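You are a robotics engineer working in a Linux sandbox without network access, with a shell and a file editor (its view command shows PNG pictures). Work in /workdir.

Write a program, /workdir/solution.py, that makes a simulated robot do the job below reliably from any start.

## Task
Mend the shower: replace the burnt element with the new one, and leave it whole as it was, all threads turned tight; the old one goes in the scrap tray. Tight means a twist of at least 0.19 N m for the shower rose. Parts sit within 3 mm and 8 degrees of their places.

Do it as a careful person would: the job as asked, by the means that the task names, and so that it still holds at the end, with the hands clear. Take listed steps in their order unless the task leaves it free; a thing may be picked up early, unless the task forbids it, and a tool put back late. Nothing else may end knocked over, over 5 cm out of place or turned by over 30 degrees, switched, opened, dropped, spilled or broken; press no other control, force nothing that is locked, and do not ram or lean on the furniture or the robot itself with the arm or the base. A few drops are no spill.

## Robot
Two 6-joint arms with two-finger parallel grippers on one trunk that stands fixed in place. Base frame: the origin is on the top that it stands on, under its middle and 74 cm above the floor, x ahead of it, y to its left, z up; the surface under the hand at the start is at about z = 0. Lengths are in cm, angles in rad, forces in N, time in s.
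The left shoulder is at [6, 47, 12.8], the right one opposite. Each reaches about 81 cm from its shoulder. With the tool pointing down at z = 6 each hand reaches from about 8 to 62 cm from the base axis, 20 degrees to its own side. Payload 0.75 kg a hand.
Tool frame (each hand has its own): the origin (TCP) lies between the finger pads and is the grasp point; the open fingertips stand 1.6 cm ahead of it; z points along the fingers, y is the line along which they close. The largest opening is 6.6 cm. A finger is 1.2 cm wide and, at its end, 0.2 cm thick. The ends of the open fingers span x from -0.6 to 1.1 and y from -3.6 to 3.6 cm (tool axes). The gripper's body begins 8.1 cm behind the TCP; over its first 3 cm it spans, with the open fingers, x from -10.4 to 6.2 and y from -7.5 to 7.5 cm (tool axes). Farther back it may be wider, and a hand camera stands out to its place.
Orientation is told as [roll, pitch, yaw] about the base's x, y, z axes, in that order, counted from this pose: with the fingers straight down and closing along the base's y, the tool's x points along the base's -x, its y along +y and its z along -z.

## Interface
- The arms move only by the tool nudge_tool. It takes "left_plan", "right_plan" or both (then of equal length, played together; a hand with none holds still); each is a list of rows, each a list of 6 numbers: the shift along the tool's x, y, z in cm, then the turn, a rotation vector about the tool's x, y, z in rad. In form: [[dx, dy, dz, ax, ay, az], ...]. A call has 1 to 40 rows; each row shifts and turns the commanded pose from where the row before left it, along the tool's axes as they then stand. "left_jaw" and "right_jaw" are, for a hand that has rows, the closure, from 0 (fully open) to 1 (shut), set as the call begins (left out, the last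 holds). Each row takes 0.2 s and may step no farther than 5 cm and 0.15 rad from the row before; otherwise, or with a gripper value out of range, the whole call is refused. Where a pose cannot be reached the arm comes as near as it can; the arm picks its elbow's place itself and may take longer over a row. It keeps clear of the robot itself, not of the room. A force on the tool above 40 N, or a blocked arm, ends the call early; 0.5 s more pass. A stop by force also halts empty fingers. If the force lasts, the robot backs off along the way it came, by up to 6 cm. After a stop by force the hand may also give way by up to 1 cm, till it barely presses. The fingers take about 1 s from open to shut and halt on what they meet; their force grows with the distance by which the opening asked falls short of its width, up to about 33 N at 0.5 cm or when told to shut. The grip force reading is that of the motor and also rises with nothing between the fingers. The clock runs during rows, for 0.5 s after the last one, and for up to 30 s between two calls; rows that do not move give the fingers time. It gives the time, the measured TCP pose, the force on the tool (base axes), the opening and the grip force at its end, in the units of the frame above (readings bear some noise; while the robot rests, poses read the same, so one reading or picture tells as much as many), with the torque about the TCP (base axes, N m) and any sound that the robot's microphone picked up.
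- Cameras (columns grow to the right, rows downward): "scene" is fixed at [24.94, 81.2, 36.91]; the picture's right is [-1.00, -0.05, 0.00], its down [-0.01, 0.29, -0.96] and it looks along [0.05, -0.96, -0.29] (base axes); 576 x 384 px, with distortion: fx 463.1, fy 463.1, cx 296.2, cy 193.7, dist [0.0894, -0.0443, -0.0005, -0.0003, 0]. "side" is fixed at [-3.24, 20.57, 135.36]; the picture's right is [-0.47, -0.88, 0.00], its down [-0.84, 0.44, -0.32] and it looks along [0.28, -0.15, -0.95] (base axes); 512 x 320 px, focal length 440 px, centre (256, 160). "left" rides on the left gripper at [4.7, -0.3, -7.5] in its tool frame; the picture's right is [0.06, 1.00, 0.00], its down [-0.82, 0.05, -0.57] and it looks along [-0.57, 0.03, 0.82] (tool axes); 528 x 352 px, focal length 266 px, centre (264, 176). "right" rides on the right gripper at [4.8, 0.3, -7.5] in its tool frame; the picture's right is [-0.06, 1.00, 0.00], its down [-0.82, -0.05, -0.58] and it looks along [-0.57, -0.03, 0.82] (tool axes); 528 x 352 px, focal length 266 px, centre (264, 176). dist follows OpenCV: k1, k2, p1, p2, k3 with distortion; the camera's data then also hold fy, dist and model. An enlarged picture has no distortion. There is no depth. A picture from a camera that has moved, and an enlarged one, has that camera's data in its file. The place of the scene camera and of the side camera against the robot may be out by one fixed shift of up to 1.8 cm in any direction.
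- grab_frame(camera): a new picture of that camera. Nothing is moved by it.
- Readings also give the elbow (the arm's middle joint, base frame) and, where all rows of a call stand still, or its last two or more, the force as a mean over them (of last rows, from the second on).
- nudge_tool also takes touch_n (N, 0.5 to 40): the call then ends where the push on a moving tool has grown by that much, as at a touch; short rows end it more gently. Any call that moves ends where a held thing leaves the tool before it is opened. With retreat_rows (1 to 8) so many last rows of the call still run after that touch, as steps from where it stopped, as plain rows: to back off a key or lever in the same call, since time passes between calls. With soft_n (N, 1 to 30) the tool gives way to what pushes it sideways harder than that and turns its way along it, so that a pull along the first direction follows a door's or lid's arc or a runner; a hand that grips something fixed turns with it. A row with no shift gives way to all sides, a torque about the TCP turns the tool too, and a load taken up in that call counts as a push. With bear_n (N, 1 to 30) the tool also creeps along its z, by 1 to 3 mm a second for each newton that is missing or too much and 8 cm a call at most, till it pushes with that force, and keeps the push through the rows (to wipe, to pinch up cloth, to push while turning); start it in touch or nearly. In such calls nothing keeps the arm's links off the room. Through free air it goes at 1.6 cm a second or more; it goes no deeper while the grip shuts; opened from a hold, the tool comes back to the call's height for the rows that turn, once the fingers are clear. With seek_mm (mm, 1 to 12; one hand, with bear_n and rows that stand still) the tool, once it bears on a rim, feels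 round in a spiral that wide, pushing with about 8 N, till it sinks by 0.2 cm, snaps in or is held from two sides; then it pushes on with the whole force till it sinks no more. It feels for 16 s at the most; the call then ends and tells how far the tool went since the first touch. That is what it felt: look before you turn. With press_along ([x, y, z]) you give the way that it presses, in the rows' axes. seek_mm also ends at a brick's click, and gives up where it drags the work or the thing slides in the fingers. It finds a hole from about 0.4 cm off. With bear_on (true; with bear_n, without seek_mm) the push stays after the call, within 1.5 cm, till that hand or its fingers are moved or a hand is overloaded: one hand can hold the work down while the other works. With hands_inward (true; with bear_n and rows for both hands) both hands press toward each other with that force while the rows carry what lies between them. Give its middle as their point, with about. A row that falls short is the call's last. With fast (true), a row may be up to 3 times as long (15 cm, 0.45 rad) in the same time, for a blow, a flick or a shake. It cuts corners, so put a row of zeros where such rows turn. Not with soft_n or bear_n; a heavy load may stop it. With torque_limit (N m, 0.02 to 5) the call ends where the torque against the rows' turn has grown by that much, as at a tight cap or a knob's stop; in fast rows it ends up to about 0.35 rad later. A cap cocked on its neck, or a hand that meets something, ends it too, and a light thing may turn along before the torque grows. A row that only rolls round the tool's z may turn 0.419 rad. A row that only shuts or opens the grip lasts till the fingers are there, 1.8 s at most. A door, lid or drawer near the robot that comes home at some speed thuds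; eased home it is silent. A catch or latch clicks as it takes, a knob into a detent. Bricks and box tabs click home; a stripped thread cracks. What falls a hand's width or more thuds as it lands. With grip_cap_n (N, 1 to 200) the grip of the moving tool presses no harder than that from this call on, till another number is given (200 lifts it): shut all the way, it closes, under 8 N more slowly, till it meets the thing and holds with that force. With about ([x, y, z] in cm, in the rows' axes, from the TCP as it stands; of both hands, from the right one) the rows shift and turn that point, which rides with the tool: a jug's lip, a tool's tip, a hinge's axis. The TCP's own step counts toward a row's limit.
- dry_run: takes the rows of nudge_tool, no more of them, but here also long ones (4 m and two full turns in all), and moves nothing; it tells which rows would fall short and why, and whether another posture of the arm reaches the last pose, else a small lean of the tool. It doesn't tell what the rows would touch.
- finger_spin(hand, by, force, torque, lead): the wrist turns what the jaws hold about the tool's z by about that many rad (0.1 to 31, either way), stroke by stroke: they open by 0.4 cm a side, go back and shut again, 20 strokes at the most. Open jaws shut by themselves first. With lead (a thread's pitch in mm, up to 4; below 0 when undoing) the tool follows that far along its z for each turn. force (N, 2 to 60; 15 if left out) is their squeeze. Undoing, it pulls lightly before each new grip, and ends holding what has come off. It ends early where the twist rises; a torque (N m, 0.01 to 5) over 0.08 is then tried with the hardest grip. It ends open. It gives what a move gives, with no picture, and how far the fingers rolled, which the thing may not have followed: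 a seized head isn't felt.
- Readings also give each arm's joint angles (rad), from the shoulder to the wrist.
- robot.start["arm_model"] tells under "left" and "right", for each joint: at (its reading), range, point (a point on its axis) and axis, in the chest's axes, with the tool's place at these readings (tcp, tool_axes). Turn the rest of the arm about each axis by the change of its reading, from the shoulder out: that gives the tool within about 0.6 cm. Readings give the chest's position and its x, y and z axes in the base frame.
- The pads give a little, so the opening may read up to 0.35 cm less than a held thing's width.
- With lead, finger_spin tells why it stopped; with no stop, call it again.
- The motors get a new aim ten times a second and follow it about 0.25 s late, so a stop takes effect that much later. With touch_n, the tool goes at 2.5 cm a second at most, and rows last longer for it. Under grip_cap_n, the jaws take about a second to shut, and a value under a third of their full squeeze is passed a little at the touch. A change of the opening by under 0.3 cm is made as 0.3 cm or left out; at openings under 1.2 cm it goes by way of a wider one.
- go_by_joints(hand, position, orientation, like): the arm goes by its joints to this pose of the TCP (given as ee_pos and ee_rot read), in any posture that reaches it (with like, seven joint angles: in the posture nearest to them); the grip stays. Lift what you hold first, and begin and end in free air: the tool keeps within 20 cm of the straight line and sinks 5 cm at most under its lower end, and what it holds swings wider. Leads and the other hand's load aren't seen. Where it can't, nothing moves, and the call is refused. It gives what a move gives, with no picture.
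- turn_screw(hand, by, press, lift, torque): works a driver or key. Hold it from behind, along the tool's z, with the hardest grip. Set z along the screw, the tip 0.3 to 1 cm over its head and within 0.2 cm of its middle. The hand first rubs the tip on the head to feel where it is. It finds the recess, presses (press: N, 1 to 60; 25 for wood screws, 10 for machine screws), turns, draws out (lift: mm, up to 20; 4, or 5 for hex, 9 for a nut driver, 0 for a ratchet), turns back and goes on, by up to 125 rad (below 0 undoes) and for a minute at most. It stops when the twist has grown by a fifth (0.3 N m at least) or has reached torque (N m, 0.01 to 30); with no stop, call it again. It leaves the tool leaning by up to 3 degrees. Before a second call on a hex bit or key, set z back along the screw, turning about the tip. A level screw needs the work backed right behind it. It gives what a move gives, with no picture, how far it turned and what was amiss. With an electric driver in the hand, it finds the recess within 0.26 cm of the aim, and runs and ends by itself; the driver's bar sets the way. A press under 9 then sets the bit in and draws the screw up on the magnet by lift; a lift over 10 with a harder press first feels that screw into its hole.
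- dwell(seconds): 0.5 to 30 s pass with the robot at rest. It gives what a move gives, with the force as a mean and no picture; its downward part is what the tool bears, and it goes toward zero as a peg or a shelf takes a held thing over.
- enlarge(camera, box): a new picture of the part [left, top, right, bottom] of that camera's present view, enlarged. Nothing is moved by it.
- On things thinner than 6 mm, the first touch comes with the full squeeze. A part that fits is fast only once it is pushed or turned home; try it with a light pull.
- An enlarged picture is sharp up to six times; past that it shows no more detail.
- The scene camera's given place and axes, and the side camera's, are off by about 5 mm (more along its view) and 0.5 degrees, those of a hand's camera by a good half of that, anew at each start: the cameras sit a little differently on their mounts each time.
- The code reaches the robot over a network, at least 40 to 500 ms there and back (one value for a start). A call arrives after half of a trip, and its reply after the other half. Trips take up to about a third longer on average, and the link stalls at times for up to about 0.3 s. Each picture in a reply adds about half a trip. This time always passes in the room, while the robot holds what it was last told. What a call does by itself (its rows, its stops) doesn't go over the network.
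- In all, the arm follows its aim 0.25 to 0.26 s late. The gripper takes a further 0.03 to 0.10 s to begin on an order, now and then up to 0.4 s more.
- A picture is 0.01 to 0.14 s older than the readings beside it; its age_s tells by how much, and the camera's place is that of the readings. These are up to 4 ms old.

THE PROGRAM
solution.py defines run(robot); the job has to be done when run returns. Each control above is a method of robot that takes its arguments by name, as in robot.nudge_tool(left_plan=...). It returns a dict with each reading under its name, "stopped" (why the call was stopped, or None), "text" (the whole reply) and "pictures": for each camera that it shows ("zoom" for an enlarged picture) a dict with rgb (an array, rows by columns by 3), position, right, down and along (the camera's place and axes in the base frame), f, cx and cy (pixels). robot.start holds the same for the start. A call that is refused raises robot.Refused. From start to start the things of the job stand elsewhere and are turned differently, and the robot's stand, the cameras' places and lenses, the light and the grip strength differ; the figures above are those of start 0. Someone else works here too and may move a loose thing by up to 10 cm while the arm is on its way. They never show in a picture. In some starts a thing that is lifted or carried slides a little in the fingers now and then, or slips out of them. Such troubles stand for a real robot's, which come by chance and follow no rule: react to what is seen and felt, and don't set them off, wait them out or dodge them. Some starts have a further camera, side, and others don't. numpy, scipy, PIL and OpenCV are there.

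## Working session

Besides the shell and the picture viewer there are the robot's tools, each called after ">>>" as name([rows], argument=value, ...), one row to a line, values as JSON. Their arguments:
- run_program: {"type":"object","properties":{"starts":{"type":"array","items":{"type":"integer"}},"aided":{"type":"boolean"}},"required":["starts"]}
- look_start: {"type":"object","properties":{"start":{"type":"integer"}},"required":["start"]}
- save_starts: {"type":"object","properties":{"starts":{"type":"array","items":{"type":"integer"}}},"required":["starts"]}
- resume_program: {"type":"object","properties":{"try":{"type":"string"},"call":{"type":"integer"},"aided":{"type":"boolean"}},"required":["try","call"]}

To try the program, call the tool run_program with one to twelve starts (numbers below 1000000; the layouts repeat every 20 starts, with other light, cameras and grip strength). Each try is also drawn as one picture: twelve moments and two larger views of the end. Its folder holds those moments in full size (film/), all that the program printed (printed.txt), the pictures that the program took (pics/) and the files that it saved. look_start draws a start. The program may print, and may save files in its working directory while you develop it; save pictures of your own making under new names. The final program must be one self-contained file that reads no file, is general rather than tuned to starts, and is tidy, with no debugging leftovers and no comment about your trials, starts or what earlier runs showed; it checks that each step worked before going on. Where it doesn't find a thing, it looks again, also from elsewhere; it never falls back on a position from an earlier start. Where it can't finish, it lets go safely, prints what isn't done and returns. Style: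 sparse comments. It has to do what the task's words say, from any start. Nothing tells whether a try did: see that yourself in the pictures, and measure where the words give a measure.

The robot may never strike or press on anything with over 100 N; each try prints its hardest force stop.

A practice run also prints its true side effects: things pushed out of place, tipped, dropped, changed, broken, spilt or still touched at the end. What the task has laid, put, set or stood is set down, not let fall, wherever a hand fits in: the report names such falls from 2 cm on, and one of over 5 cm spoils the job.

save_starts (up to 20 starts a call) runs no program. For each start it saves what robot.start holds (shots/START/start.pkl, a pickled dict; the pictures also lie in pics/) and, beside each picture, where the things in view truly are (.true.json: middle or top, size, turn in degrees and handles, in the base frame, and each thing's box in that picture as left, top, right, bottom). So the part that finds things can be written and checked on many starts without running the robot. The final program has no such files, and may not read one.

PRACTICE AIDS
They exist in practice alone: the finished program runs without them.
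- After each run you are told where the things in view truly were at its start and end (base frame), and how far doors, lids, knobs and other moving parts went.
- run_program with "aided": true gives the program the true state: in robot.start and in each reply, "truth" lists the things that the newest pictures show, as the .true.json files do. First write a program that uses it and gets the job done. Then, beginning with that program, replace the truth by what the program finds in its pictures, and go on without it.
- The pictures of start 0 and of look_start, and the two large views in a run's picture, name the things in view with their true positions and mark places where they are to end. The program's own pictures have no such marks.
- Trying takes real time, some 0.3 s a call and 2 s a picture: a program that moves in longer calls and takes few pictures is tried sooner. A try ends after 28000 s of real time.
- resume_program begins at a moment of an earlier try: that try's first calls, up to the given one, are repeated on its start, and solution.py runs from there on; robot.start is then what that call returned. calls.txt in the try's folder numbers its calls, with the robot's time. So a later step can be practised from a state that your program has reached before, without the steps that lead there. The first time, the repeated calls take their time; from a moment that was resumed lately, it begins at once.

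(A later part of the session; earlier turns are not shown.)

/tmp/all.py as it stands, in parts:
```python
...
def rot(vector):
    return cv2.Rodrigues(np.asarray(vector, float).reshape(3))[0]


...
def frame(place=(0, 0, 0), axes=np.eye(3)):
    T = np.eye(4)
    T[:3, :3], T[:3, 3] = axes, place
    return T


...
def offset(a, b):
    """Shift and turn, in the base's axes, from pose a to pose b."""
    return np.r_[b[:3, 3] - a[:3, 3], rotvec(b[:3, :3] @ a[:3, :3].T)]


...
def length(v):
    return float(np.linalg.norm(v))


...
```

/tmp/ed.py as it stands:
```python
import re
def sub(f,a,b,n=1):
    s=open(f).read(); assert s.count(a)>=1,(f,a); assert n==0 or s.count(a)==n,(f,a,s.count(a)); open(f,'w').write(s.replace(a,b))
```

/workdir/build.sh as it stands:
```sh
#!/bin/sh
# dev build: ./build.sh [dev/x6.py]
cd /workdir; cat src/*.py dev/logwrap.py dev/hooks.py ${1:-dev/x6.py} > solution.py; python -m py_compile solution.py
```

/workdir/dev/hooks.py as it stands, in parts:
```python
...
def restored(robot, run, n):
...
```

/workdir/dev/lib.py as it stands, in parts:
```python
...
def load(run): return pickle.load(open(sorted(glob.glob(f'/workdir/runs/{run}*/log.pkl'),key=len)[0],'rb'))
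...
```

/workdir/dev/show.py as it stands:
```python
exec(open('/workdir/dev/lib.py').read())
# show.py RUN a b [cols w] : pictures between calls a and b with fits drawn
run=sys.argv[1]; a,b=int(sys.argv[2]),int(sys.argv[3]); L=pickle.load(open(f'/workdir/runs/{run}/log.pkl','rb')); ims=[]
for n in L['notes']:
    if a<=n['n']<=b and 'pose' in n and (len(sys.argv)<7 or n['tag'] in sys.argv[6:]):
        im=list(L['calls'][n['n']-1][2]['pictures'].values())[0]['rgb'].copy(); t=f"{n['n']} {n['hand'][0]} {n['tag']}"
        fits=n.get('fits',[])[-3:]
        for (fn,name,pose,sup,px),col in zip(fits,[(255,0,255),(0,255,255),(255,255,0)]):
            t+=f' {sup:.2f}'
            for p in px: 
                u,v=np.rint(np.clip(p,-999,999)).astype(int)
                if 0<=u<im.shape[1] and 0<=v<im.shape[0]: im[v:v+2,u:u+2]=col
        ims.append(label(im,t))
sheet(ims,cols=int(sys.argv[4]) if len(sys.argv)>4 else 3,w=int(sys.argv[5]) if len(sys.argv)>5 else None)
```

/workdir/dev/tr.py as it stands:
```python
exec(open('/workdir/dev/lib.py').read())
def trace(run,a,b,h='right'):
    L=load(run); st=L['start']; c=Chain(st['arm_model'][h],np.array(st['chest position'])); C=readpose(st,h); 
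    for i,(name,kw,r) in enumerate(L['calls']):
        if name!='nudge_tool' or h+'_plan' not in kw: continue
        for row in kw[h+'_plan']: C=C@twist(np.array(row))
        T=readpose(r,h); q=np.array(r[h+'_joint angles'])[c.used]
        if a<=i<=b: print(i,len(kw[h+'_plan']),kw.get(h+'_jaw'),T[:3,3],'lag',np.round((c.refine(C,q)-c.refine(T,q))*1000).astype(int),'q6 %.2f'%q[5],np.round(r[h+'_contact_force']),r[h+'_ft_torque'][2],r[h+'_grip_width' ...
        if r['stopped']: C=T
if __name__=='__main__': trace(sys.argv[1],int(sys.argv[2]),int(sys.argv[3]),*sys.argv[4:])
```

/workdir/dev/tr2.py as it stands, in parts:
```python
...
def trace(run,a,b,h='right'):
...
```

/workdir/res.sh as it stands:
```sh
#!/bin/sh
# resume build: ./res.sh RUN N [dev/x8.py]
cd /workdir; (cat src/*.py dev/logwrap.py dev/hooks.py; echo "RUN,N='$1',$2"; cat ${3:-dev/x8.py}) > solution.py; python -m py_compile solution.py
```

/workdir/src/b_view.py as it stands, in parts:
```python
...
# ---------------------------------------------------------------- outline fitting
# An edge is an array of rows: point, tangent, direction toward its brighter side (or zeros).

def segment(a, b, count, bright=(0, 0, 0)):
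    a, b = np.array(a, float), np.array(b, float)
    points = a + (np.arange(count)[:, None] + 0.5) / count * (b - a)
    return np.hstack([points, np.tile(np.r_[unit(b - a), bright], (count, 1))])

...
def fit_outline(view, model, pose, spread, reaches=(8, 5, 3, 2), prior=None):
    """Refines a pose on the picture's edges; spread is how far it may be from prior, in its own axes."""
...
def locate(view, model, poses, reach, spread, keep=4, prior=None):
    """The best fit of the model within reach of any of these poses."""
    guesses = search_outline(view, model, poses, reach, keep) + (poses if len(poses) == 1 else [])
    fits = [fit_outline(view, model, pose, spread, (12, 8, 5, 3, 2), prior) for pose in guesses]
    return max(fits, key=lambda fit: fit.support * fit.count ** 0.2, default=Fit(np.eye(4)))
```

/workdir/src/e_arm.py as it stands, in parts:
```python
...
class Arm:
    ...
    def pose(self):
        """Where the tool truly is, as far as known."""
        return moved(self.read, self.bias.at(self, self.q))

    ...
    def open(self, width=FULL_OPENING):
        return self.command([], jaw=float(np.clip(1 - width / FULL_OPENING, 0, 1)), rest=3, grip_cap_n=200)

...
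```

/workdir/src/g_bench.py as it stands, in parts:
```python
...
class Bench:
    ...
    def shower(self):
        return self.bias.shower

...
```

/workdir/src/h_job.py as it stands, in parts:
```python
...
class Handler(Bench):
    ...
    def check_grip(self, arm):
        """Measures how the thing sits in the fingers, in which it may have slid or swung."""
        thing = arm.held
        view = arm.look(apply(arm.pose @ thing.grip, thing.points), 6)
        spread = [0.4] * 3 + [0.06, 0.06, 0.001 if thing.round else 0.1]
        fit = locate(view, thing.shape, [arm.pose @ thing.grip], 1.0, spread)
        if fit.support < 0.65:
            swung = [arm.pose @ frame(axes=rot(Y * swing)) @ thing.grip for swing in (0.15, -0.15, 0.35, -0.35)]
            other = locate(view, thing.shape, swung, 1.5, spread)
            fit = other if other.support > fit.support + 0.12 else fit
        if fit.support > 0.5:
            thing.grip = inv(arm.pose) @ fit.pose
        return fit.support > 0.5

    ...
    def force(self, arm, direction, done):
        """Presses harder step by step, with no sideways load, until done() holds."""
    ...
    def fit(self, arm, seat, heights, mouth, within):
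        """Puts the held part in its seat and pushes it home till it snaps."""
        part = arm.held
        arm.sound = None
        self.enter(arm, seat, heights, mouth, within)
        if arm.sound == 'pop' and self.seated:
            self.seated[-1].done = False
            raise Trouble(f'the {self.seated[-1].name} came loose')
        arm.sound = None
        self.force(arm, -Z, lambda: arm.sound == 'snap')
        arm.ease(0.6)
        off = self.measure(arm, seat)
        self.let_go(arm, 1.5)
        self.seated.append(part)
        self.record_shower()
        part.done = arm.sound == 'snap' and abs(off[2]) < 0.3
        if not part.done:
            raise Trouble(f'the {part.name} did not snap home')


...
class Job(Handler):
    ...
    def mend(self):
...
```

```bash
cd /workdir; cat > /tmp/e5.py <<'E'
import sys; sys.path.insert(0,'/tmp')
from ed import sub
h='src/h_job.py'
sub(h,"""        if fit.support < 0.65:
            swung = [arm.pose @ frame(axes=rot(Y * swing)) @ thing.grip for swing in (0.15, -0.15, 0.35, -0.35)]
            other = locate(view, thing.shape, swung, 1.5, spread)
            fit = other if other.support > fit.support + 0.12 else fit
""","""        if fit.support < (0.8 if thing.round else 0.65):
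            swung = [arm.pose @ frame(axes=rot(Y * swing)) @ thing.grip for swing in (0.15, -0.15, 0.35, -0.35)]
            slid = [arm.pose @ frame((x, 0, z)) @ thing.grip for x in (-0.3, 0, 0.3) for z in (-0.5, 0, 0.5)]
            others = [fit_outline(view, thing.shape, pose, spread, WIDE_REACHES) for pose in slid if thing.round]
            other = max(others + [locate(view, thing.shape, swung, 1.5, spread)], key=lambda other: other.support)
            fit = other if other.support > fit.support + 0.12 else fit
""")
b='src/b_view.py'
sub(b,"spread, (12, 8, 5, 3, 2), prior)","spread, WIDE_REACHES, prior)")
sub(b,"""# An edge is an array of rows: point, tangent, direction toward its brighter side (or zeros).

""","""# An edge is an array of rows: point, tangent, direction toward its brighter side (or zeros).

WIDE_REACHES = (12, 8, 5, 3, 2)


""")
E
python /tmp/e5.py; ./build.sh; rm -rf runs/02[0-9]_* runs/030_*; du -sh runs
```

```text
5.1G	runs
```

>>> run_program(starts=[520,521,523,524,525,529,532,533,535,536,537,538], aided=true)

```text
start 520: the program ran to its end; ended at 755 s after 413 calls; force stops 0; side effects: none; picture: runs/042_start520/film.png
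truly, at the start (base frame, cm): new element middle [22.0, -1.0, 1.0], turned 143.0 degrees; shower rose middle [36.5, -10.0, 11.1], turned -90.0 degrees; shower scrap top [36.5, 23.0, 0.4], turned -90.0 degrees; slotted block middle [35.0, 7.0, 0.8], turned -90.0 degrees; scrap tray middle [36.5, 23.0, 1.5], turned -90.0 degrees; shower leaflet middle [62.1, -23.1, 13.3], turned -100.0 degrees
truly, at the end (base frame, cm): new element middle [36.5, -10.0, 10.5], turned 90.0 degrees; shower rose middle [36.5, -10.0, 11.1], turned 84.0 degrees; burnt element middle [36.7, 23.8, 1.4], turned -139.0 degrees; shower scrap top [36.5, 23.0, 0.4], turned -90.0 degrees; scrap tray middle [36.5, 23.0, 1.5], turned -90.0 degrees; slotted block middle [35.0, 7.0, 0.8], turned -90.0 degrees; shower leaflet middle [62.1, -23.1, 13.3], turned -100.0 degrees
real 694 s

start 521: the program ran to its end; ended at 734 s after 389 calls; force stops 0; side effects: none; picture: runs/042_start521/film.png
truly, at the start (base frame, cm): new element middle [33.7, 2.2, 1.0], turned -113.0 degrees; shower rose middle [26.5, -10.0, 11.1], turned -90.0 degrees; shower scrap top [26.5, 23.0, 0.4], turned -90.0 degrees; slotted block middle [25.0, 7.0, 0.8], turned -90.0 degrees; scrap tray middle [26.5, 23.0, 1.5], turned -90.0 degrees; shower leaflet middle [53.6, -1.3, 13.3], turned -81.0 degrees
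truly, at the end (base frame, cm): new element middle [26.5, -10.0, 10.5], turned 90.0 degrees; heating cup middle [26.5, -10.0, 10.7], turned -91.0 degrees; shower rose middle [26.5, -10.0, 11.1], turned 67.0 degrees; burnt element middle [26.2, 23.0, 1.6], turned 137.0 degrees; shower scrap top [26.5, 23.0, 0.4], turned -90.0 degrees; scrap tray middle [26.5, 23.0, 1.5], turned -90.0 degrees; slotted block middle [25.0, 7.0, 0.8], turned -90.0 degrees
real 679 s

start 523: the program ran to its end; ended at 955 s after 529 calls; force stops 3, the hardest at 40 N; side effects: none; picture: runs/042_start523/film.png
truly, at the start (base frame, cm): new element middle [19.6, 2.2, 1.0], turned -38.0 degrees; shower rose middle [36.5, -5.0, 11.1], turned -90.0 degrees; shower scrap top [36.5, 28.0, 0.4], turned -90.0 degrees; slotted block middle [35.0, 12.0, 0.8], turned -90.0 degrees; scrap tray middle [36.5, 28.0, 1.5], turned -90.0 degrees; shower leaflet middle [64.4, 1.3, 13.3], turned -99.0 degrees
truly, at the end (base frame, cm): new element middle [36.5, -5.0, 10.5], turned 90.0 degrees; shower rose middle [36.5, -5.0, 11.1], turned 84.0 degrees; burnt element middle [36.0, 27.6, 1.6], turned 152.0 degrees; shower scrap top [36.5, 28.0, 0.4], turned -90.0 degrees; scrap tray middle [36.5, 28.0, 1.5], turned -90.0 degrees; slotted block middle [35.0, 12.0, 0.8], turned -90.0 degrees
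trouble: the cup did not snap home 332
real 850 s

start 524: the program ran to its end; ended at 750 s after 411 calls; force stops 0; side effects: none; picture: runs/042_start524/film.png
truly, at the start (base frame, cm): new element middle [29.3, -6.2, 1.0], turned 88.0 degrees; shower rose middle [36.5, -15.0, 11.1], turned -90.0 degrees; shower scrap top [36.5, 18.0, 0.4], turned -90.0 degrees; slotted block middle [35.0, 2.0, 0.8], turned -90.0 degrees; scrap tray middle [36.5, 18.0, 1.5], turned -90.0 degrees; shower leaflet middle [63.3, -10.7, 13.3], turned -95.0 degrees
truly, at the end (base frame, cm): new element middle [36.5, -15.0, 10.5], turned 91.0 degrees; shower rose middle [36.5, -15.0, 11.1], turned 93.0 degrees; burnt element middle [36.9, 18.8, 1.4], turned -138.0 degrees; shower scrap top [36.6, 17.9, 0.4], turned -90.0 degrees; scrap tray middle [36.6, 17.9, 1.5], turned -90.0 degrees; slotted block middle [35.0, 2.0, 0.8], turned -90.0 degrees
real 692 s

start 525: the program ran to its end; ended at 752 s after 456 calls; force stops 0; side effects: none; picture: runs/042_start525/film.png
truly, at the start (base frame, cm): new element middle [37.8, 3.8, 1.0], turned 161.0 degrees; shower rose middle [26.5, -15.0, 11.1], turned -90.0 degrees; shower scrap top [26.5, 18.0, 0.4], turned -90.0 degrees; shower leaflet middle [55.6, -11.2, 13.3], turned -86.0 degrees; slotted block middle [25.0, 2.0, 0.8], turned -90.0 degrees; scrap tray middle [26.5, 18.0, 1.5], turned -90.0 degrees
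truly, at the end (base frame, cm): new element middle [26.5, -15.0, 10.5], turned 91.0 degrees; shower rose middle [26.5, -15.0, 11.1], turned 77.0 degrees; burnt element middle [26.1, 18.2, 1.6], turned 125.0 degrees; shower scrap top [26.5, 18.0, 0.4], turned -90.0 degrees; scrap tray middle [26.5, 18.0, 1.5], turned -90.0 degrees; slotted block middle [25.0, 2.0, 0.8], turned -90.0 degrees; shower leaflet middle [55.6, -11.2, 13.3], turned -86.0 degrees
real 717 s

start 529: the program ran to its end; ended at 692 s after 456 calls; force stops 0; side effects: none; picture: runs/042_start529/film.png
truly, at the start (base frame, cm): new element middle [35.0, -5.0, 1.0], turned 99.0 degrees; shower rose middle [36.5, -15.0, 11.1], turned -90.0 degrees; shower scrap top [36.5, 18.0, 0.4], turned -90.0 degrees; slotted block middle [35.0, 2.0, 0.8], turned -90.0 degrees; scrap tray middle [36.5, 18.0, 1.5], turned -90.0 degrees; shower leaflet middle [62.8, -19.8, 13.3], turned -86.0 degrees
truly, at the end (base frame, cm): new element middle [36.5, -15.0, 10.5], turned 86.0 degrees; shower rose middle [36.5, -15.0, 11.1], turned 91.0 degrees; burnt element middle [37.0, 19.0, 1.4], turned -139.0 degrees; shower scrap top [36.5, 18.0, 0.4], turned -90.0 degrees; scrap tray middle [36.5, 18.0, 1.5], turned -90.0 degrees; slotted block middle [35.0, 2.0, 0.8], turned -90.0 degrees; shower leaflet middle [62.8, -19.8, 13.3], turned -86.0 degrees
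real 666 s

start 532: the program ran to its end; ended at 789 s after 463 calls; force stops 0; side effects: none; picture: runs/042_start532/film.png
truly, at the start (base frame, cm): new element middle [26.9, 2.1, 1.0], turned 38.0 degrees; shower rose middle [36.5, -10.0, 11.1], turned -90.0 degrees; shower scrap top [36.5, 23.0, 0.4], turned -90.0 degrees; slotted block middle [35.0, 7.0, 0.8], turned -90.0 degrees; scrap tray middle [36.5, 23.0, 1.5], turned -90.0 degrees; shower leaflet middle [63.5, -13.7, 13.3], turned -100.0 degrees
truly, at the end (base frame, cm): new element middle [36.5, -10.0, 10.5], turned 88.0 degrees; heating cup middle [36.5, -10.0, 10.7], turned -94.0 degrees; shower rose middle [36.5, -10.0, 11.1], turned 88.0 degrees; burnt element middle [36.8, 23.6, 1.4], turned -130.0 degrees; shower scrap top [36.5, 23.0, 0.4], turned -90.0 degrees; scrap tray middle [36.5, 23.0, 1.5], turned -90.0 degrees; slotted block middle [35.0, 7.0, 0.8], turned -90.0 degrees
real 733 s

start 533: the program ran to its end; ended at 748 s after 486 calls; force stops 0; side effects: none; picture: runs/042_start533/film.png
truly, at the start (base frame, cm): new element middle [25.4, 0.1, 1.0], turned 127.0 degrees; shower rose middle [36.5, -15.0, 11.1], turned -90.0 degrees; shower scrap top [36.5, 18.0, 0.4], turned -90.0 degrees; slotted block middle [35.0, 2.0, 0.8], turned -90.0 degrees; scrap tray middle [36.5, 18.0, 1.5], turned -90.0 degrees; shower leaflet middle [64.3, -5.1, 13.3], turned -86.0 degrees
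truly, at the end (base frame, cm): new element middle [36.5, -15.0, 10.5], turned 89.0 degrees; heating cup middle [36.5, -15.0, 10.7], turned -104.0 degrees; shower rose middle [36.5, -15.0, 11.1], turned 90.0 degrees; burnt element middle [36.9, 18.6, 1.4], turned -136.0 degrees; shower scrap top [36.5, 18.0, 0.4], turned -90.0 degrees; scrap tray middle [36.5, 18.0, 1.5], turned -90.0 degrees; slotted block middle [35.0, 2.0, 0.8], turned -90.0 degrees
trouble: lost the new element 281
real 709 s

start 535: the program ran to its end; ended at 615 s after 398 calls; force stops 0; side effects: none; picture: runs/042_start535/film.png
truly, at the start (base frame, cm): new element middle [48.3, 6.3, 1.0], turned -73.0 degrees; shower rose middle [36.5, -15.0, 11.1], turned -90.0 degrees; shower scrap top [36.5, 18.0, 0.4], turned -90.0 degrees; slotted block middle [35.0, 2.0, 0.8], turned -90.0 degrees; scrap tray middle [36.5, 18.0, 1.5], turned -90.0 degrees; shower leaflet middle [64.8, -13.6, 13.3], turned -85.0 degrees
truly, at the end (base frame, cm): new element middle [36.5, -15.0, 10.5], turned 91.0 degrees; shower rose middle [36.5, -15.0, 11.1], turned 93.0 degrees; burnt element middle [36.1, 17.9, 1.6], turned 141.0 degrees; shower scrap top [36.5, 18.0, 0.4], turned -90.0 degrees; scrap tray middle [36.5, 18.0, 1.5], turned -90.0 degrees; slotted block middle [35.0, 2.0, 0.8], turned -90.0 degrees
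real 591 s

start 536: the program ran to its end; ended at 712 s after 413 calls; force stops 0; side effects: none; picture: runs/042_start536/film.png
truly, at the start (base frame, cm): new element middle [34.4, -5.5, 1.0], turned 100.0 degrees; shower rose middle [36.5, -15.0, 11.1], turned -90.0 degrees; shower scrap top [36.5, 18.0, 0.4], turned -90.0 degrees; slotted block middle [35.0, 2.0, 0.8], turned -90.0 degrees; scrap tray middle [36.5, 18.0, 1.5], turned -90.0 degrees
truly, at the end (base frame, cm): new element middle [36.5, -15.0, 10.5], turned 89.0 degrees; shower rose middle [36.5, -15.0, 11.1], turned 86.0 degrees; burnt element middle [36.5, 17.5, 1.6], turned 139.0 degrees; shower scrap top [36.5, 18.0, 0.4], turned -90.0 degrees; scrap tray middle [36.5, 18.0, 1.5], turned -90.0 degrees; slotted block middle [35.0, 2.0, 0.8], turned -90.0 degrees
real 665 s

start 537: the program ran to its end; ended at 655 s after 410 calls; force stops 0; side effects: none; picture: runs/042_start537/film.png
truly, at the start (base frame, cm): new element middle [25.1, -4.9, 1.0], turned -112.0 degrees; shower rose middle [36.5, -10.0, 11.1], turned -90.0 degrees; shower scrap top [36.5, 23.0, 0.4], turned -90.0 degrees; slotted block middle [35.0, 7.0, 0.8], turned -90.0 degrees; scrap tray middle [36.5, 23.0, 1.5], turned -90.0 degrees; shower leaflet middle [62.2, -21.1, 13.3], turned -98.0 degrees
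truly, at the end (base frame, cm): new element middle [36.5, -10.0, 10.5], turned 90.0 degrees; shower rose middle [36.5, -10.0, 11.1], turned 76.0 degrees; burnt element middle [36.4, 22.7, 1.6], turned 142.0 degrees; shower scrap top [36.5, 23.0, 0.4], turned -90.0 degrees; scrap tray middle [36.5, 23.0, 1.5], turned -90.0 degrees; slotted block middle [35.0, 7.0, 0.8], turned -90.0 degrees; shower leaflet middle [62.2, -21.1, 13.3], turned -98.0 degrees
real 645 s

start 538: the program ran to its end; ended at 717 s after 412 calls; force stops 0; side effects: none; picture: runs/042_start538/film.png
truly, at the start (base frame, cm): new element middle [23.5, -14.0, 1.0], turned 56.0 degrees; shower rose middle [36.5, -15.0, 11.1], turned -90.0 degrees; shower scrap top [36.5, 18.0, 0.4], turned -90.0 degrees; slotted block middle [35.0, 2.0, 0.8], turned -90.0 degrees; shower leaflet middle [65.5, -25.4, 13.3], turned -88.0 degrees; scrap tray middle [36.5, 18.0, 1.5], turned -90.0 degrees
truly, at the end (base frame, cm): new element middle [36.5, -15.0, 10.5], turned 87.0 degrees; shower rose middle [36.5, -15.0, 11.1], turned 87.0 degrees; burnt element middle [36.4, 18.8, 1.4], turned -139.0 degrees; shower scrap top [36.5, 18.0, 0.4], turned -90.0 degrees; scrap tray middle [36.5, 18.0, 1.5], turned -90.0 degrees; slotted block middle [35.0, 2.0, 0.8], turned -90.0 degrees; shower leaflet middle [65.5, -25.4, 13.3], turned -88.0 degrees
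real 668 s
```

```bash
cd /workdir; grep '!!' runs/042_start523/trace.txt | cut -c1-170; awk '$1>=300 && $1<=400' runs/042_start523/trace.txt | grep -v '> measure\|> check_grip\|< check_grip\|see_shower' | cut -c1-150; python dev/tr.py 042_start523 310 334 | cut -c1-130
```

```text
115 !! right  pop [-2.6 -3.7 -6.9] 4.03
157 !! left  pop [-9.5 14.4 -1.2] 1.72
252 !! right  snap [11.7  7.3 12.7] 1.78
313 !! right stopped in row 4 (right hand): the force on the tool passed its limit at 40 N (the readings are from after the  [1.  0.6 2.2] 3.99
319 !! right stopped in row 3 (right hand): the force on the tool passed its limit at 40 N (the readings are from after the  [0.6 1.5 1.7] 3.99
322 !! right stopped in row 3 (right hand): the force on the tool passed its limit at 40 N (the readings are from after the  [-1.2 -1.6 -1.1] 3.99
424 !! right  snap [11.9 14.9 16.5] 3.99
497 !! right stopped in row 33 (right hand): the torque grew by the amount asked; the commanded pose is now the measured on  [ -8.7 -11.3   0. ] 5.38
300 check_grip cup sup 0.91 n 102 at [37.17 -4.85  8.46] off [ 0.001  0.001  0.001  0.001 -0.     0.   ]
301 < measure [ 0.042 -0.042  0.875  0.005 -0.002  0.003] 
304 > force right  
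313 !! right stopped in row 4 (right hand): the force on the tool passed its limit at 40 N (the readings are from after the  [1.  0.6 2.2] 3.99
319 !! right stopped in row 3 (right hand): the force on the tool passed its limit at 40 N (the readings are from after the  [0.6 1.5 1.7] 3.99
322 !! right stopped in row 3 (right hand): the force on the tool passed its limit at 40 N (the readings are from after the  [-1.2 -1.6 -1.1] 3.99
323 < force 0.0 
325 check_grip cup sup 0.77 n 91 at [37.18 -4.72  7.85] off [ 0.306  0.524  0.042  0.082 -0.049  0.003]
325 check_grip cup sup 0.91 n 89 at [37.18 -4.73  7.93] off 
326 < measure [ 0.058  0.084  0.36   0.093 -0.085  0.028] 
326 > let_go right 
332 TROUBLE the cup did not snap home
332 > free_hands
332 > take_cup_off
332 > take right cup 
348 > pull_out right 
348 > pull right 
350 < pull 1.0 
359 check_grip cup sup 0.88 n 103 at [37.17 -4.87 15.04] off [ 0.104  0.015 -0.002 -0.004 -0.021 -0.   ]
359 > park right
359 > set_down right 
361 check_grip cup sup 0.87 n 102 at [ 50.31 -30.34   4.26] off [ 0.002  0.021 -0.006  0.003  0.002  0.   ]
366 > let_go right 
372 > put_cup_back
372 > stand_up cup
372 > take right cup 
374 spot cup sup 0.84 n 143 at [ 49.95 -30.26  -0.05] off [-0.057  0.08   0.029  0.002 -0.002  0.02 ]
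390 check_grip cup sup 0.90 n 101 at [ 50.02 -30.17   3.3 ] off [ 0.013 -0.     0.002  0.003 -0.001  0.   ]
390 > fit right    
390 > enter right    
393 check_grip cup sup 0.91 n 101 at [37.14 -4.88 14.82] off [ 0.004 -0.024  0.004 -0.003 -0.001  0.   ]
394 < measure [ 0.011 -0.029  7.22  -0.007 -0.003 -0.004] 
399 check_grip cup sup 0.94 n 101 at [36.96 -4.93 11.34] off [-0.022 -0.004  0.006  0.     0.002 -0.   ]
400 < measure [-0.164 -0.133  3.715 -0.006  0.004  0.003] 
310 4 None [36.8  -6.11 11.99] lag [-2 50 33 -4 31  9] q6 -0.01 [ 7. 11. 21.] 0.14 3.99  
311 4 None [36.8  -6.1  11.99] lag [-2 55 38 -5 34 13] q6 -0.01 [10. 16. 25.] 0.21 3.99  
312 4 None [36.79 -6.08 12.02] lag [-3 63 40 -4 42 14] q6 -0.02 [1. 1. 2.] -0.02 3.99  stopped in row 4 (right hand): the force on
313 2 None [36.77 -6.05 12.04] lag [  0 -15  -6  -2  -1   1] q6 -0.02 [ 3.  4. -4.] 0.02 3.99  
314 3 None [36.77 -6.15 12.07] lag [ 1 12  9 -2  6  3] q6 -0.02 [1. 0. 2.] 0.02 3.99  
315 3 None [36.71 -6.14 12.02] lag [-1 22 17 -1 12  2] q6 -0.02 [12. 16. 12.] 0.04 3.99  
316 3 None [36.7  -6.15 12.03] lag [-1 33 25 -1 20  2] q6 -0.02 [ 7. 10. 13.] 0.01 3.99  
317 3 None [36.7  -6.17 12.03] lag [-1 45 33  0 28  2] q6 -0.02 [18. 22. 24.] 0.08 3.99  
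318 3 None [36.69 -6.14 12.04] lag [-3 57 40  3 37  5] q6 -0.02 [1. 2. 2.] 0.0 3.99  stopped in row 3 (right hand): the force on t
319 2 None [36.68 -6.11 12.06] lag [  0 -15  -6  -2  -1  -1] q6 -0.02 [-0. -2. -6.] 0.04 3.99  
320 3 None [36.67 -6.23 12.02] lag [ 0 27 15  3 22 -3] q6 -0.02 [12. 18. 15.] 0.01 3.99  
321 3 None [36.66 -6.22 12.03] lag [ 0 55 31  4 45  2] q6 -0.02 [-1. -2. -1.] -0.01 3.99  stopped in row 3 (right hand): the force
322 2 None [36.66 -6.2  12.06] lag [  0 -15  -6   0  -1   0] q6 -0.02 [ 0.  1. -5.] -0.05 3.99  
323 2 None [36.64 -6.18 12.1 ] lag [  0 -15  -5  -1  -2   0] q6 -0.02 [-2. -1. -6.] -0.04 3.99  
326 3 0.1681818181818181 [36.66 -6.18 12.18] lag [  0 -14  -4   0  -3   0] q6 -0.02 [-0. -1.  0.] 0.0 5.48  
327 3 None [36.56 -6.43 13.58] lag [  2 -25  -7   0   0   4] q6 -0.02 [ 1.  1. -9.] 0.0 5.48  
328 3 None [36.19 -6.72 14.67] lag [  1 -24  -2   2  -5   2] q6 -0.02 [-1. -1. -8.] 0.02 5.48  
329 3 None [35.97 -6.98 15.7 ] lag [ -1 -21 -11   2   6  -1] q6 -0.02 [ 3.  5. -6.] 0.0 5.48  
330 3 None [35.71 -7.34 16.76] lag [  1 -19 -17   0  12   0] q6 -0.02 [ 1.  3. -8.] 0.0 5.48  
331 3 0.0 [35.73 -7.33 16.83] lag [  1 -19 -14   0   9   0] q6 -0.02 [-1. -2. -1.] -0.02 6.57  
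332 2 None [35.97 -7.05 16.95] lag [ -4  17 -16   3   2   7] q6 0.01 [-8. -9. -2.] 0.02 6.57  
334 3 None [36.17 -6.84 15.92] lag [-3 15  0  0 -7  4] q6 0.01 [-2. -2.  4.] 0.02 6.57  
```

```bash
cd /workdir; awk '$1>=255 && $1<=290' runs/042_start533/trace.txt | grep -v '> measure\|> check_grip\|see_shower' | cut -c1-150; python dev/tr.py 042_start533 268 282 | cut -c1-130; grep 'cup' runs/042_start533/trace.txt | grep -v '>' | cut -c1-150 | head -12
```

```text
257 check_grip new element sup 0.76 n 100 at [ 35.93 -14.83   9.58] off [-0.002 -0.003  0.001 -0.001  0.    -0.005]
257 < check_grip 1.0 [ 1.983 -0.002  3.178 -2.728 -0.256  1.357]
258 < measure [-0.009  0.062  0.815  0.002 -0.007 -0.001] 
266 check_grip new element sup 0.79 n 100 at [ 35.93 -14.91  10.01] off [-0.019 -0.001  0.003  0.001  0.    -0.   ]
266 < check_grip 1.0 [ 1.992 -0.     3.161 -2.729 -0.258  1.358]
267 < measure [-0.02  -0.007  1.236 -0.003  0.    -0.01 ] 
271 check_grip new element sup 0.59 n 98 at [ 35.96 -14.96   9.24] off [ 0.01   0.005 -0.006 -0.01   0.033 -0.018]
271 check_grip new element sup 0.58 n 99 at [ 35.93 -14.97   9.24] off 
271 < check_grip 1.0 [ 1.99   0.003  3.174 -2.691 -0.277  1.396]
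272 < measure [ 0.011 -0.068  0.43  -0.007  0.034 -0.02 ] 
275 > force right  
281 !! right stopped in row 4 (right hand): the held thing left the tool; the commanded pose is now the measured one  [ 1.1 -2.3  0.6] 0.0
281 TROUBLE lost the new element
281 > free_hands
281 > let_go right 
287 > regain new element
287 > find new element
287 > inspect new element  
289 spot new element sup 0.95 n 62 at [ 36.05 -14.83   9.18] off 
289 spot new element sup 0.52 n 106 at [ 35.2  -15.64   9.5 ] off 
289 spot new element sup 0.44 n 104 at [ 36.05 -15.16   9.57] off 
289 spot new element sup 0.47 n 106 at [ 38.07 -18.8    9.78] off 
290 < inspect 1.0 
290 > fit_new
290 > take right new element  
268 3 None [ 34.89 -14.91  13.24] lag [-5  9  6 -1 -6  4] q6 1.86 [1. 6. 5.] -0.35 1.78  
269 3 None [ 34.88 -14.96  12.97] lag [ -7   9   9   0 -13   4] q6 1.86 [2. 6. 4.] -0.24 1.78  
272 3 None [ 34.83 -15.    12.77] lag [ -1   9   8  -7 -11   1] q6 1.90 [2. 3. 5.] -0.37 1.78  
273 3 None [ 34.78 -14.97  12.71] lag [ 1  9  8 -9 -6 10] q6 1.91 [4. 6. 4.] -0.32 1.78  
274 3 None [ 34.76 -14.97  12.57] lag [ 3  8  5  2 -4  2] q6 1.94 [4. 7. 4.] -0.32 1.78  
275 5 None [ 34.69 -14.96  12.47] lag [  3  21  14  20 -12   4] q6 1.94 [ 6.  8. 10.] -0.33 1.78  
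276 4 None [ 34.62 -15.01  12.4 ] lag [  3  27  16  36 -13   3] q6 1.94 [ 6.  6. 11.] -0.19 1.78  
277 4 None [ 34.52 -15.01  12.4 ] lag [  3  34  21  45 -15   7] q6 1.94 [ 8.  6. 15.] -0.03 1.78  
278 4 None [ 34.45 -15.02  12.35] lag [  4  40  25  55 -15  14] q6 1.93 [11.  8. 15.] -0.08 1.78  
279 4 None [ 34.29 -15.04  12.19] lag [  4  46  29  56 -12  14] q6 1.93 [10.  7. 19.] -0.08 1.78  
280 4 None [ 33.29 -15.73   9.71] lag [ -3  22  15   6 -11   5] q6 1.94 [ 1. -2.  1.] 0.29 0.0  stopped in row 4 (right hand): the
281 3 1.0 [ 33.29 -15.73   9.71] lag [ 0  0  1 -1 -1  1] q6 1.94 [ 1. -2.  1.] 0.22 0.0  
282 3 None [ 32.53 -15.71  11.06] lag [  3 -20  11  -9   1   5] q6 1.91 [ 7. 12. -5.] 0.2 0.0  
129 check_grip cup sup 0.89 n 100 at [ 35.91 -14.84  14.96] off [-0.071 -0.076  0.009 -0.002  0.002  0.   ]
131 check_grip cup sup 0.92 n 102 at [ 21.63 -34.2    2.98] off [ 0.014  0.008 -0.002  0.003 -0.002  0.   ]
339 spot cup sup 0.87 n 143 at [ 21.75 -34.17   0.03] off [ 0.045  0.057 -0.027 -0.     0.007  0.069]
353 check_grip cup sup 0.91 n 99 at [ 21.87 -34.     3.28] off [-0.033  0.006 -0.035  0.007  0.003  0.   ]
356 check_grip cup sup 0.93 n 99 at [ 35.96 -14.68  14.54] off [ 0.028  0.003 -0.024 -0.004  0.     0.   ]
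361 check_grip cup sup 0.94 n 99 at [ 35.92 -14.83  11.66] off [-0.013  0.002  0.006  0.002  0.001  0.   ]
365 check_grip cup sup 0.94 n 99 at [ 35.89 -14.95   9.8 ] off [ 0.001  0.001  0.004  0.    -0.001 -0.   ]
370 check_grip cup sup 0.94 n 99 at [ 35.95 -14.94   9.03] off [-0.006 -0.005  0.002 -0.     0.    -0.   ]
374 check_grip cup sup 0.93 n 99 at [ 35.96 -14.92   8.21] off [ 0.004  0.001  0.003  0.    -0.001  0.   ]
382 check_grip cup sup 0.95 n 98 at [ 35.98 -14.85   7.58] off [ 0.074  0.044  0.014  0.008 -0.016 -0.   ]
```

```bash
cd /workdir; cat > /tmp/tsn.py <<'E'
exec(open('/workdir/dev/lib.py').read())
for d in sorted(glob.glob('/workdir/runs/04[12]_*')+glob.glob('/workdir/runs/035_*')):
    rn=d.split('/')[3]; T=open(d+'/trace.txt').read().split('\n'); L=load(rn); out=[]
    for i,l in enumerate(T):
        if '> force right' in l:
            n=int(l.split()[0]); end=next(x for x in T[i+1:] if '< force' in x or 'TROUBLE' in x); m=int(end.split()[0])
            r=L['calls'][n][2]
            if r['right_grip_width']>2.5: continue
            P=np.array([L['calls'][k][2]['right_ee_pos'] for k in range(n-1,m)]); F=[L['calls'][k][2]['right_contact_force'][2] for k in range(n,m)]
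            out.append(f"{'LOST' if 'TROUBLE' in end else 'snap'} steps {m-n} grip {r['right_gripper_force']} Fz {max(F,default=0):.0f} dz {np.round(np.diff(P[:,2]),2)} dxy {(P[-2]-P[0])[:2].round(2) if len(P)>1 else ''}")
    print(rn,*out,sep=' | ')
E
python /tmp/tsn.py
```

```text
035_start211 | snap steps 2 grip 32.4 Fz 10 dz [-0.05 -0.09] dxy [ 0.02 -0.01]
035_start212 | snap steps 3 grip 33.0 Fz 12 dz [-0.13 -0.02 -0.07] dxy [-0.09 -0.04]
035_start213 | snap steps 2 grip 31.9 Fz 13 dz [-0.12 -0.1 ] dxy [-0.02  0.01]
035_start214 | snap steps 3 grip 32.9 Fz 16 dz [-0.16 -0.01 -0.08] dxy [ 0.   -0.07]
035_start215 | snap steps 3 grip 32.8 Fz 12 dz [-0.03 -0.01 -0.08] dxy [-0.05 -0.05]
035_start216 | snap steps 3 grip 29.9 Fz 15 dz [-0.04 -0.01 -0.09] dxy [-0.03 -0.05]
035_start217 | snap steps 3 grip 28.6 Fz 16 dz [-0.01 -0.08 -0.08] dxy [-0.05 -0.05]
035_start218 | snap steps 3 grip 33.0 Fz 14 dz [-0.03 -0.01 -0.1 ] dxy [-0.03 -0.03]
035_start219 | snap steps 3 grip 33.5 Fz 15 dz [-0.18 -0.02 -0.08] dxy [-0.01 -0.02]
035_start221 | snap steps 2 grip 32.5 Fz 14 dz [-0.03 -0.08] dxy [-0.02 -0.03]
035_start228 | snap steps 3 grip 33.4 Fz 12 dz [-0.1  -0.03 -0.07] dxy [-0.01 -0.07]
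035_start229 | snap steps 3 grip 29.3 Fz 12 dz [-0.13 -0.01 -0.05] dxy [-0.02 -0.03]
041_start506 | snap steps 2 grip 32.6 Fz 11 dz [-0.03 -0.09] dxy [-0.01 -0.05]
041_start507 | snap steps 3 grip 33.3 Fz 14 dz [-0.04 -0.04 -0.1 ] dxy [-0.05 -0.08]
041_start508 | snap steps 3 grip 33.3 Fz 11 dz [-0.08 -0.02 -0.05] dxy [-0.08 -0.09]
041_start509 | LOST steps 6 grip 33.0 Fz 21 dz [-0.23 -0.09 -0.03 -0.02 -0.19 -3.03] dxy [-0.47 -0.01] | snap steps 2 grip 33.2 Fz 13 dz [-0.06 -0.08] dxy [-0.01 -0.02]
041_start510 | snap steps 2 grip 30.7 Fz 11 dz [-0.04 -0.08] dxy [-0.02 -0.02]
041_start511 | snap steps 3 grip 30.2 Fz 16 dz [-0.08  0.   -0.13] dxy [-0.02 -0.08]
041_start512 | snap steps 2 grip 33.1 Fz 12 dz [-0.05 -0.09] dxy [ 0.02 -0.01]
041_start513 | snap steps 3 grip 32.2 Fz 12 dz [-0.06 -0.02 -0.07] dxy [-0.03 -0.04]
041_start514 | snap steps 2 grip 32.7 Fz 15 dz [-0.17 -0.07] dxy [-0.04 -0.06]
041_start515 | snap steps 3 grip 33.0 Fz 14 dz [-0.12 -0.04 -0.09] dxy [-0.07 -0.11]
041_start516 | snap steps 2 grip 32.8 Fz 12 dz [-0.04 -0.06] dxy [-0.04 -0.01]
041_start519 | snap steps 3 grip 33.1 Fz 12 dz [-0.18 -0.03 -0.04] dxy [-0.2   0.01]
042_start520 | snap steps 2 grip 33.0 Fz 12 dz [-0.05 -0.1 ] dxy [0. 0.]
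042_start521 | snap steps 2 grip 32.8 Fz 13 dz [-0.08 -0.07] dxy [-0.01 -0.01]
042_start523 | snap steps 3 grip 33.1 Fz 13 dz [-0.06 -0.03 -0.08] dxy [ 0.01 -0.1 ]
042_start524 | snap steps 3 grip 32.8 Fz 10 dz [-0.05  0.02 -0.03] dxy [-0.01 -0.09]
042_start525 | snap steps 2 grip 33.1 Fz 16 dz [-0.03 -0.1 ] dxy [-0.01  0.  ]
042_start529 | snap steps 4 grip 31.7 Fz 14 dz [-0.04 -0.13  0.   -0.05] dxy [-0.06 -0.06]
042_start532 | snap steps 3 grip 32.8 Fz 14 dz [-0.06 -0.01 -0.06] dxy [ 0.02 -0.06]
042_start533 | LOST steps 6 grip 32.9 Fz 19 dz [-0.1  -0.07  0.   -0.05 -0.16 -2.48] dxy [-0.47 -0.07] | snap steps 2 grip 32.6 Fz 12 dz [-0.04 -0.09] dxy [-0.02  0.03]
042_start535 | snap steps 3 grip 33.1 Fz 12 dz [-0.05 -0.04 -0.02] dxy [-0.11 -0.07]
042_start536 | snap steps 3 grip 33.0 Fz 11 dz [-0.17 -0.04 -0.06] dxy [-0.09 -0.02]
042_start537 | snap steps 2 grip 33.3 Fz 15 dz [-0.02 -0.09] dxy [-0.02  0.06]
042_start538 | snap steps 4 grip 28.9 Fz 16 dz [-0.2  -0.04 -0.04 -0.03] dxy [-0.08 -0.15]
```

```bash
cd /workdir; cat > /tmp/tsn2.py <<'E'
exec(open('/workdir/dev/lib.py').read())
res={'cup':[], 'el':[]}
for d in sorted(glob.glob('/workdir/runs/04[12]_*')+glob.glob('/workdir/runs/03[356]_*')):
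    rn=d.split('/')[3]; T=open(d+'/trace.txt').read().split('\n'); L=load(rn)
    for i,l in enumerate(T):
        if '> force right' in l:
            n=int(l.split()[0]); end=next((x for x in T[i+1:] if '< force' in x or 'TROUBLE' in x or 'left the tool' in x),None); m=int(end.split()[0])
            r=L['calls'][n][2]
            if m==n: continue
            P=np.array([L['calls'][k][2]['right_ee_pos'] for k in range(n-1,m-1) if 'right_ee_pos' in L['calls'][k][2]])
            res['cup' if r['right_grip_width']>2.5 else 'el'].append(f"{np.linalg.norm((P-P[0])[:,:2],axis=1).max():.2f}/{m-n}{'' if 'force 1' in end else '!'+rn[-3:]}")
for k in res: print(k,*sorted(res[k]))
E
python /tmp/tsn2.py
```

```text
cup 0.00/2 0.02/3 0.03/3 0.03/3 0.04/3 0.04/3 0.04/3 0.04/5 0.04/5 0.04/5 0.05/4 0.06/3 0.06/4 0.06/5 0.06/5 0.06/5 0.07/4 0.07/4 0.07/4 0.07/4 0.07/4 0.07/5 0.08/3 0.08/6 0.09/4 0.09/5 0.09/5 0.09/5 0.10/5 0.10/6 0.11/4 0.11/4 0.11/5 0.11/5 0.11/5 0.12/5 0.12/6 0.12/6 0.12/6 0.13/4 0.13/5 0.13/5 0.13/6 0.13/6 0.14/4 0.15/5 0.15/5 0.16/5 0.16/5 0.16/7 0.17/5 0.17/5 0.17/5 0.19/5 0.19/6 0.22/5 0.22/6 0.24/5 0.34/19!523 0.35/19!201
el 0.00/2 0.01/2 0.01/2 0.01/2 0.01/2 0.02/2 0.02/2 0.02/2 0.02/2 0.02/2 0.02/3 0.03/2 0.03/2 0.03/3 0.04/2 0.04/2 0.04/2 0.04/2 0.04/2 0.04/2 0.04/2 0.04/3 0.04/3 0.04/3 0.05/2 0.05/3 0.06/2 0.06/2 0.06/2 0.06/2 0.06/3 0.06/3 0.06/3 0.07/2 0.07/2 0.07/3 0.07/3 0.07/3 0.07/3 0.07/3 0.08/3 0.08/4 0.09/3 0.09/3 0.09/3 0.09/3 0.10/3 0.10/3 0.11/3 0.12/3 0.13/3 0.13/3 0.13/3 0.13/4 0.17/3 0.17/4 0.20/3 0.20/4 0.47/6!509 0.48/6!533
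```

```bash
cd /workdir; cat > /tmp/e6.py <<'E'
import sys; sys.path.insert(0,'/tmp')
from ed import sub
h='src/h_job.py'
sub(h,'''        """Puts the held part in its seat and pushes it home till it snaps."""
''','''        """Puts the held part in its seat and pushes till it snaps, or till the hand creeps aside as it jams."""
''')
sub(h,"""        self.force(arm, -Z, lambda: arm.sound == 'snap')
""","""        start, creep = arm.pose[:2, 3], 0.6 if part.round else 0.3
        self.force(arm, -Z, lambda: arm.sound == 'snap' or length(arm.pose[:2, 3] - start) > creep)
""")
E
python /tmp/e6.py; cat > dev/x11.py <<'E'
def explore(robot):
    J=restored(robot,RUN,N); arm=J.right; enter=Job.enter; Job.enter=lambda *a:None
    seats=[J.shower@J.new.seat@frame(axes=rot(Z*t)) for t in (0,np.pi)]; seat=min(seats,key=lambda s:length(offset(s,arm.pose@J.new.grip)[3:]))
    try: J.fit(arm,seat,(),0,0)
    except Trouble: pass
    Job.enter=enter
    J.mend()
E
./res.sh 042_start533 275 dev/x11.py
```

```text
(no output)
```

>>> resume_program(try="042_start533", call=275, aided=true)

```text
start 533: the program ran to its end; ended at 746 s after 216 calls; force stops 0; side effects: none; picture: runs/043_start533/film.png
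truly, at the start (base frame, cm): new element middle [25.4, 0.1, 1.0], turned 127.0 degrees; shower rose middle [36.5, -15.0, 11.1], turned -90.0 degrees; shower scrap top [36.5, 18.0, 0.4], turned -90.0 degrees; slotted block middle [35.0, 2.0, 0.8], turned -90.0 degrees; scrap tray middle [36.5, 18.0, 1.5], turned -90.0 degrees; shower leaflet middle [64.3, -5.1, 13.3], turned -86.0 degrees
truly, at the end (base frame, cm): new element middle [36.5, -15.0, 10.5], turned 89.0 degrees; shower rose middle [36.5, -15.0, 11.1], turned 1.0 degrees; burnt element middle [36.9, 18.6, 1.4], turned -136.0 degrees; shower scrap top [36.5, 18.0, 0.4], turned -90.0 degrees; scrap tray middle [36.5, 18.0, 1.5], turned -90.0 degrees; slotted block middle [35.0, 2.0, 0.8], turned -90.0 degrees
trouble: the new element did not snap home 288
real 321 s
```

```bash
cd /workdir; head -30 runs/043_start533/trace.txt | cut -c1-150; python dev/tr.py 043_start533 274 284 | cut -c1-130; python dev/show.py 043_start533 270 292 3 440
```

```text
275 > fit right    
275 > force right  
279 < force 1.0 
280 > measure right 
280 > check_grip right
281 check_grip new element sup 0.50 n 107 at [ 35.78 -14.91   8.67] off [ 0.226  0.001 -0.051 -0.002 -0.019 -0.003]
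281 check_grip new element sup 0.55 n 97 at [ 34.61 -15.12   8.72] off 
281 < check_grip 0.0 [ 1.99   0.003  3.174 -2.691 -0.277  1.396]
282 see_shower  sup 0.83 n 120 at [ 35.92 -14.87   0.01] off [-0.034  0.025  0.014  0.001  0.001 -0.   ]
282 < measure [-0.387 -0.032 -0.065  0.012  0.026  0.003] 
282 > let_go right 
288 TROUBLE the new element did not snap home
288 > free_hands
288 > fit_new
288 > take right new element  
290 see_shower  sup 0.78 n 191 at [ 35.94 -14.95   0.02] off [-0.01  -0.057  0.02  -0.001  0.003  0.   ]
301 > pull_out right 
301 > pull right 
304 < pull 1.0 
308 > check_grip right
309 check_grip new element sup 0.81 n 102 at [ 36.05 -14.85  12.58] off [ 0.103  0.009 -0.038  0.007 -0.002 -0.02 ]
309 < check_grip 1.0 [ 1.847  0.025  1.514  0.034 -2.179  0.001]
309 > fit right    
309 > enter right    
311 > measure right 
311 > check_grip right
312 check_grip new element sup 0.82 n 101 at [ 36.   -14.87  12.42] off [ 0.029  0.001 -0.012  0.001 -0.01   0.001]
312 < check_grip 1.0 [ 1.84   0.026  1.544  0.034 -2.189  0.002]
313 see_shower  sup 0.88 n 51 at [ 35.91 -14.89   0.02] off [-0.04  -0.001  0.019 -0.     0.     0.   ]
313 < measure [ 0.042  0.021  3.637 -0.001 -0.011  0.003] 
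274 3 None [ 34.76 -14.97  12.57] lag [ 3  8  5  2 -4  2] q6 1.94 [4. 7. 4.] -0.32 1.78  
275 5 None [ 34.69 -14.97  12.45] lag [  3  21  13  22 -12   1] q6 1.95 [ 6.  6. 10.] -0.37 1.78  
276 4 None [ 34.61 -14.98  12.42] lag [  3  28  18  31 -13   9] q6 1.94 [ 7.  6. 11.] -0.19 1.78  
277 4 None [ 34.51 -14.98  12.39] lag [  3  34  22  41 -13  13] q6 1.93 [ 8.  8. 15.] -0.2 1.78  
278 4 None [ 34.46 -15.01  12.37] lag [  4  41  25  55 -14  17] q6 1.93 [10.  6. 15.] -0.05 1.78  
279 3 None [ 34.46 -15.02  12.39] lag [ 1 19 13 12 -9 11] q6 1.93 [ 6.  6. 10.] 0.09 1.78  
282 3 0.5030303030303029 [ 34.46 -15.    12.45] lag [  0  18  13  17 -13   2] q6 1.94 [2. 1. 1.] 0.28 3.3  
283 4 None [ 33.35 -15.35  12.45] lag [  0 -18   6   2  -2  -4] q6 1.92 [ 9. 13. -4.] 0.35 3.3  
284 4 None [ 32.57 -15.64  13.59] lag [  0 -16   9  -4  -5   6] q6 1.89 [ 7. 13. -4.] 0.34 3.3  
```

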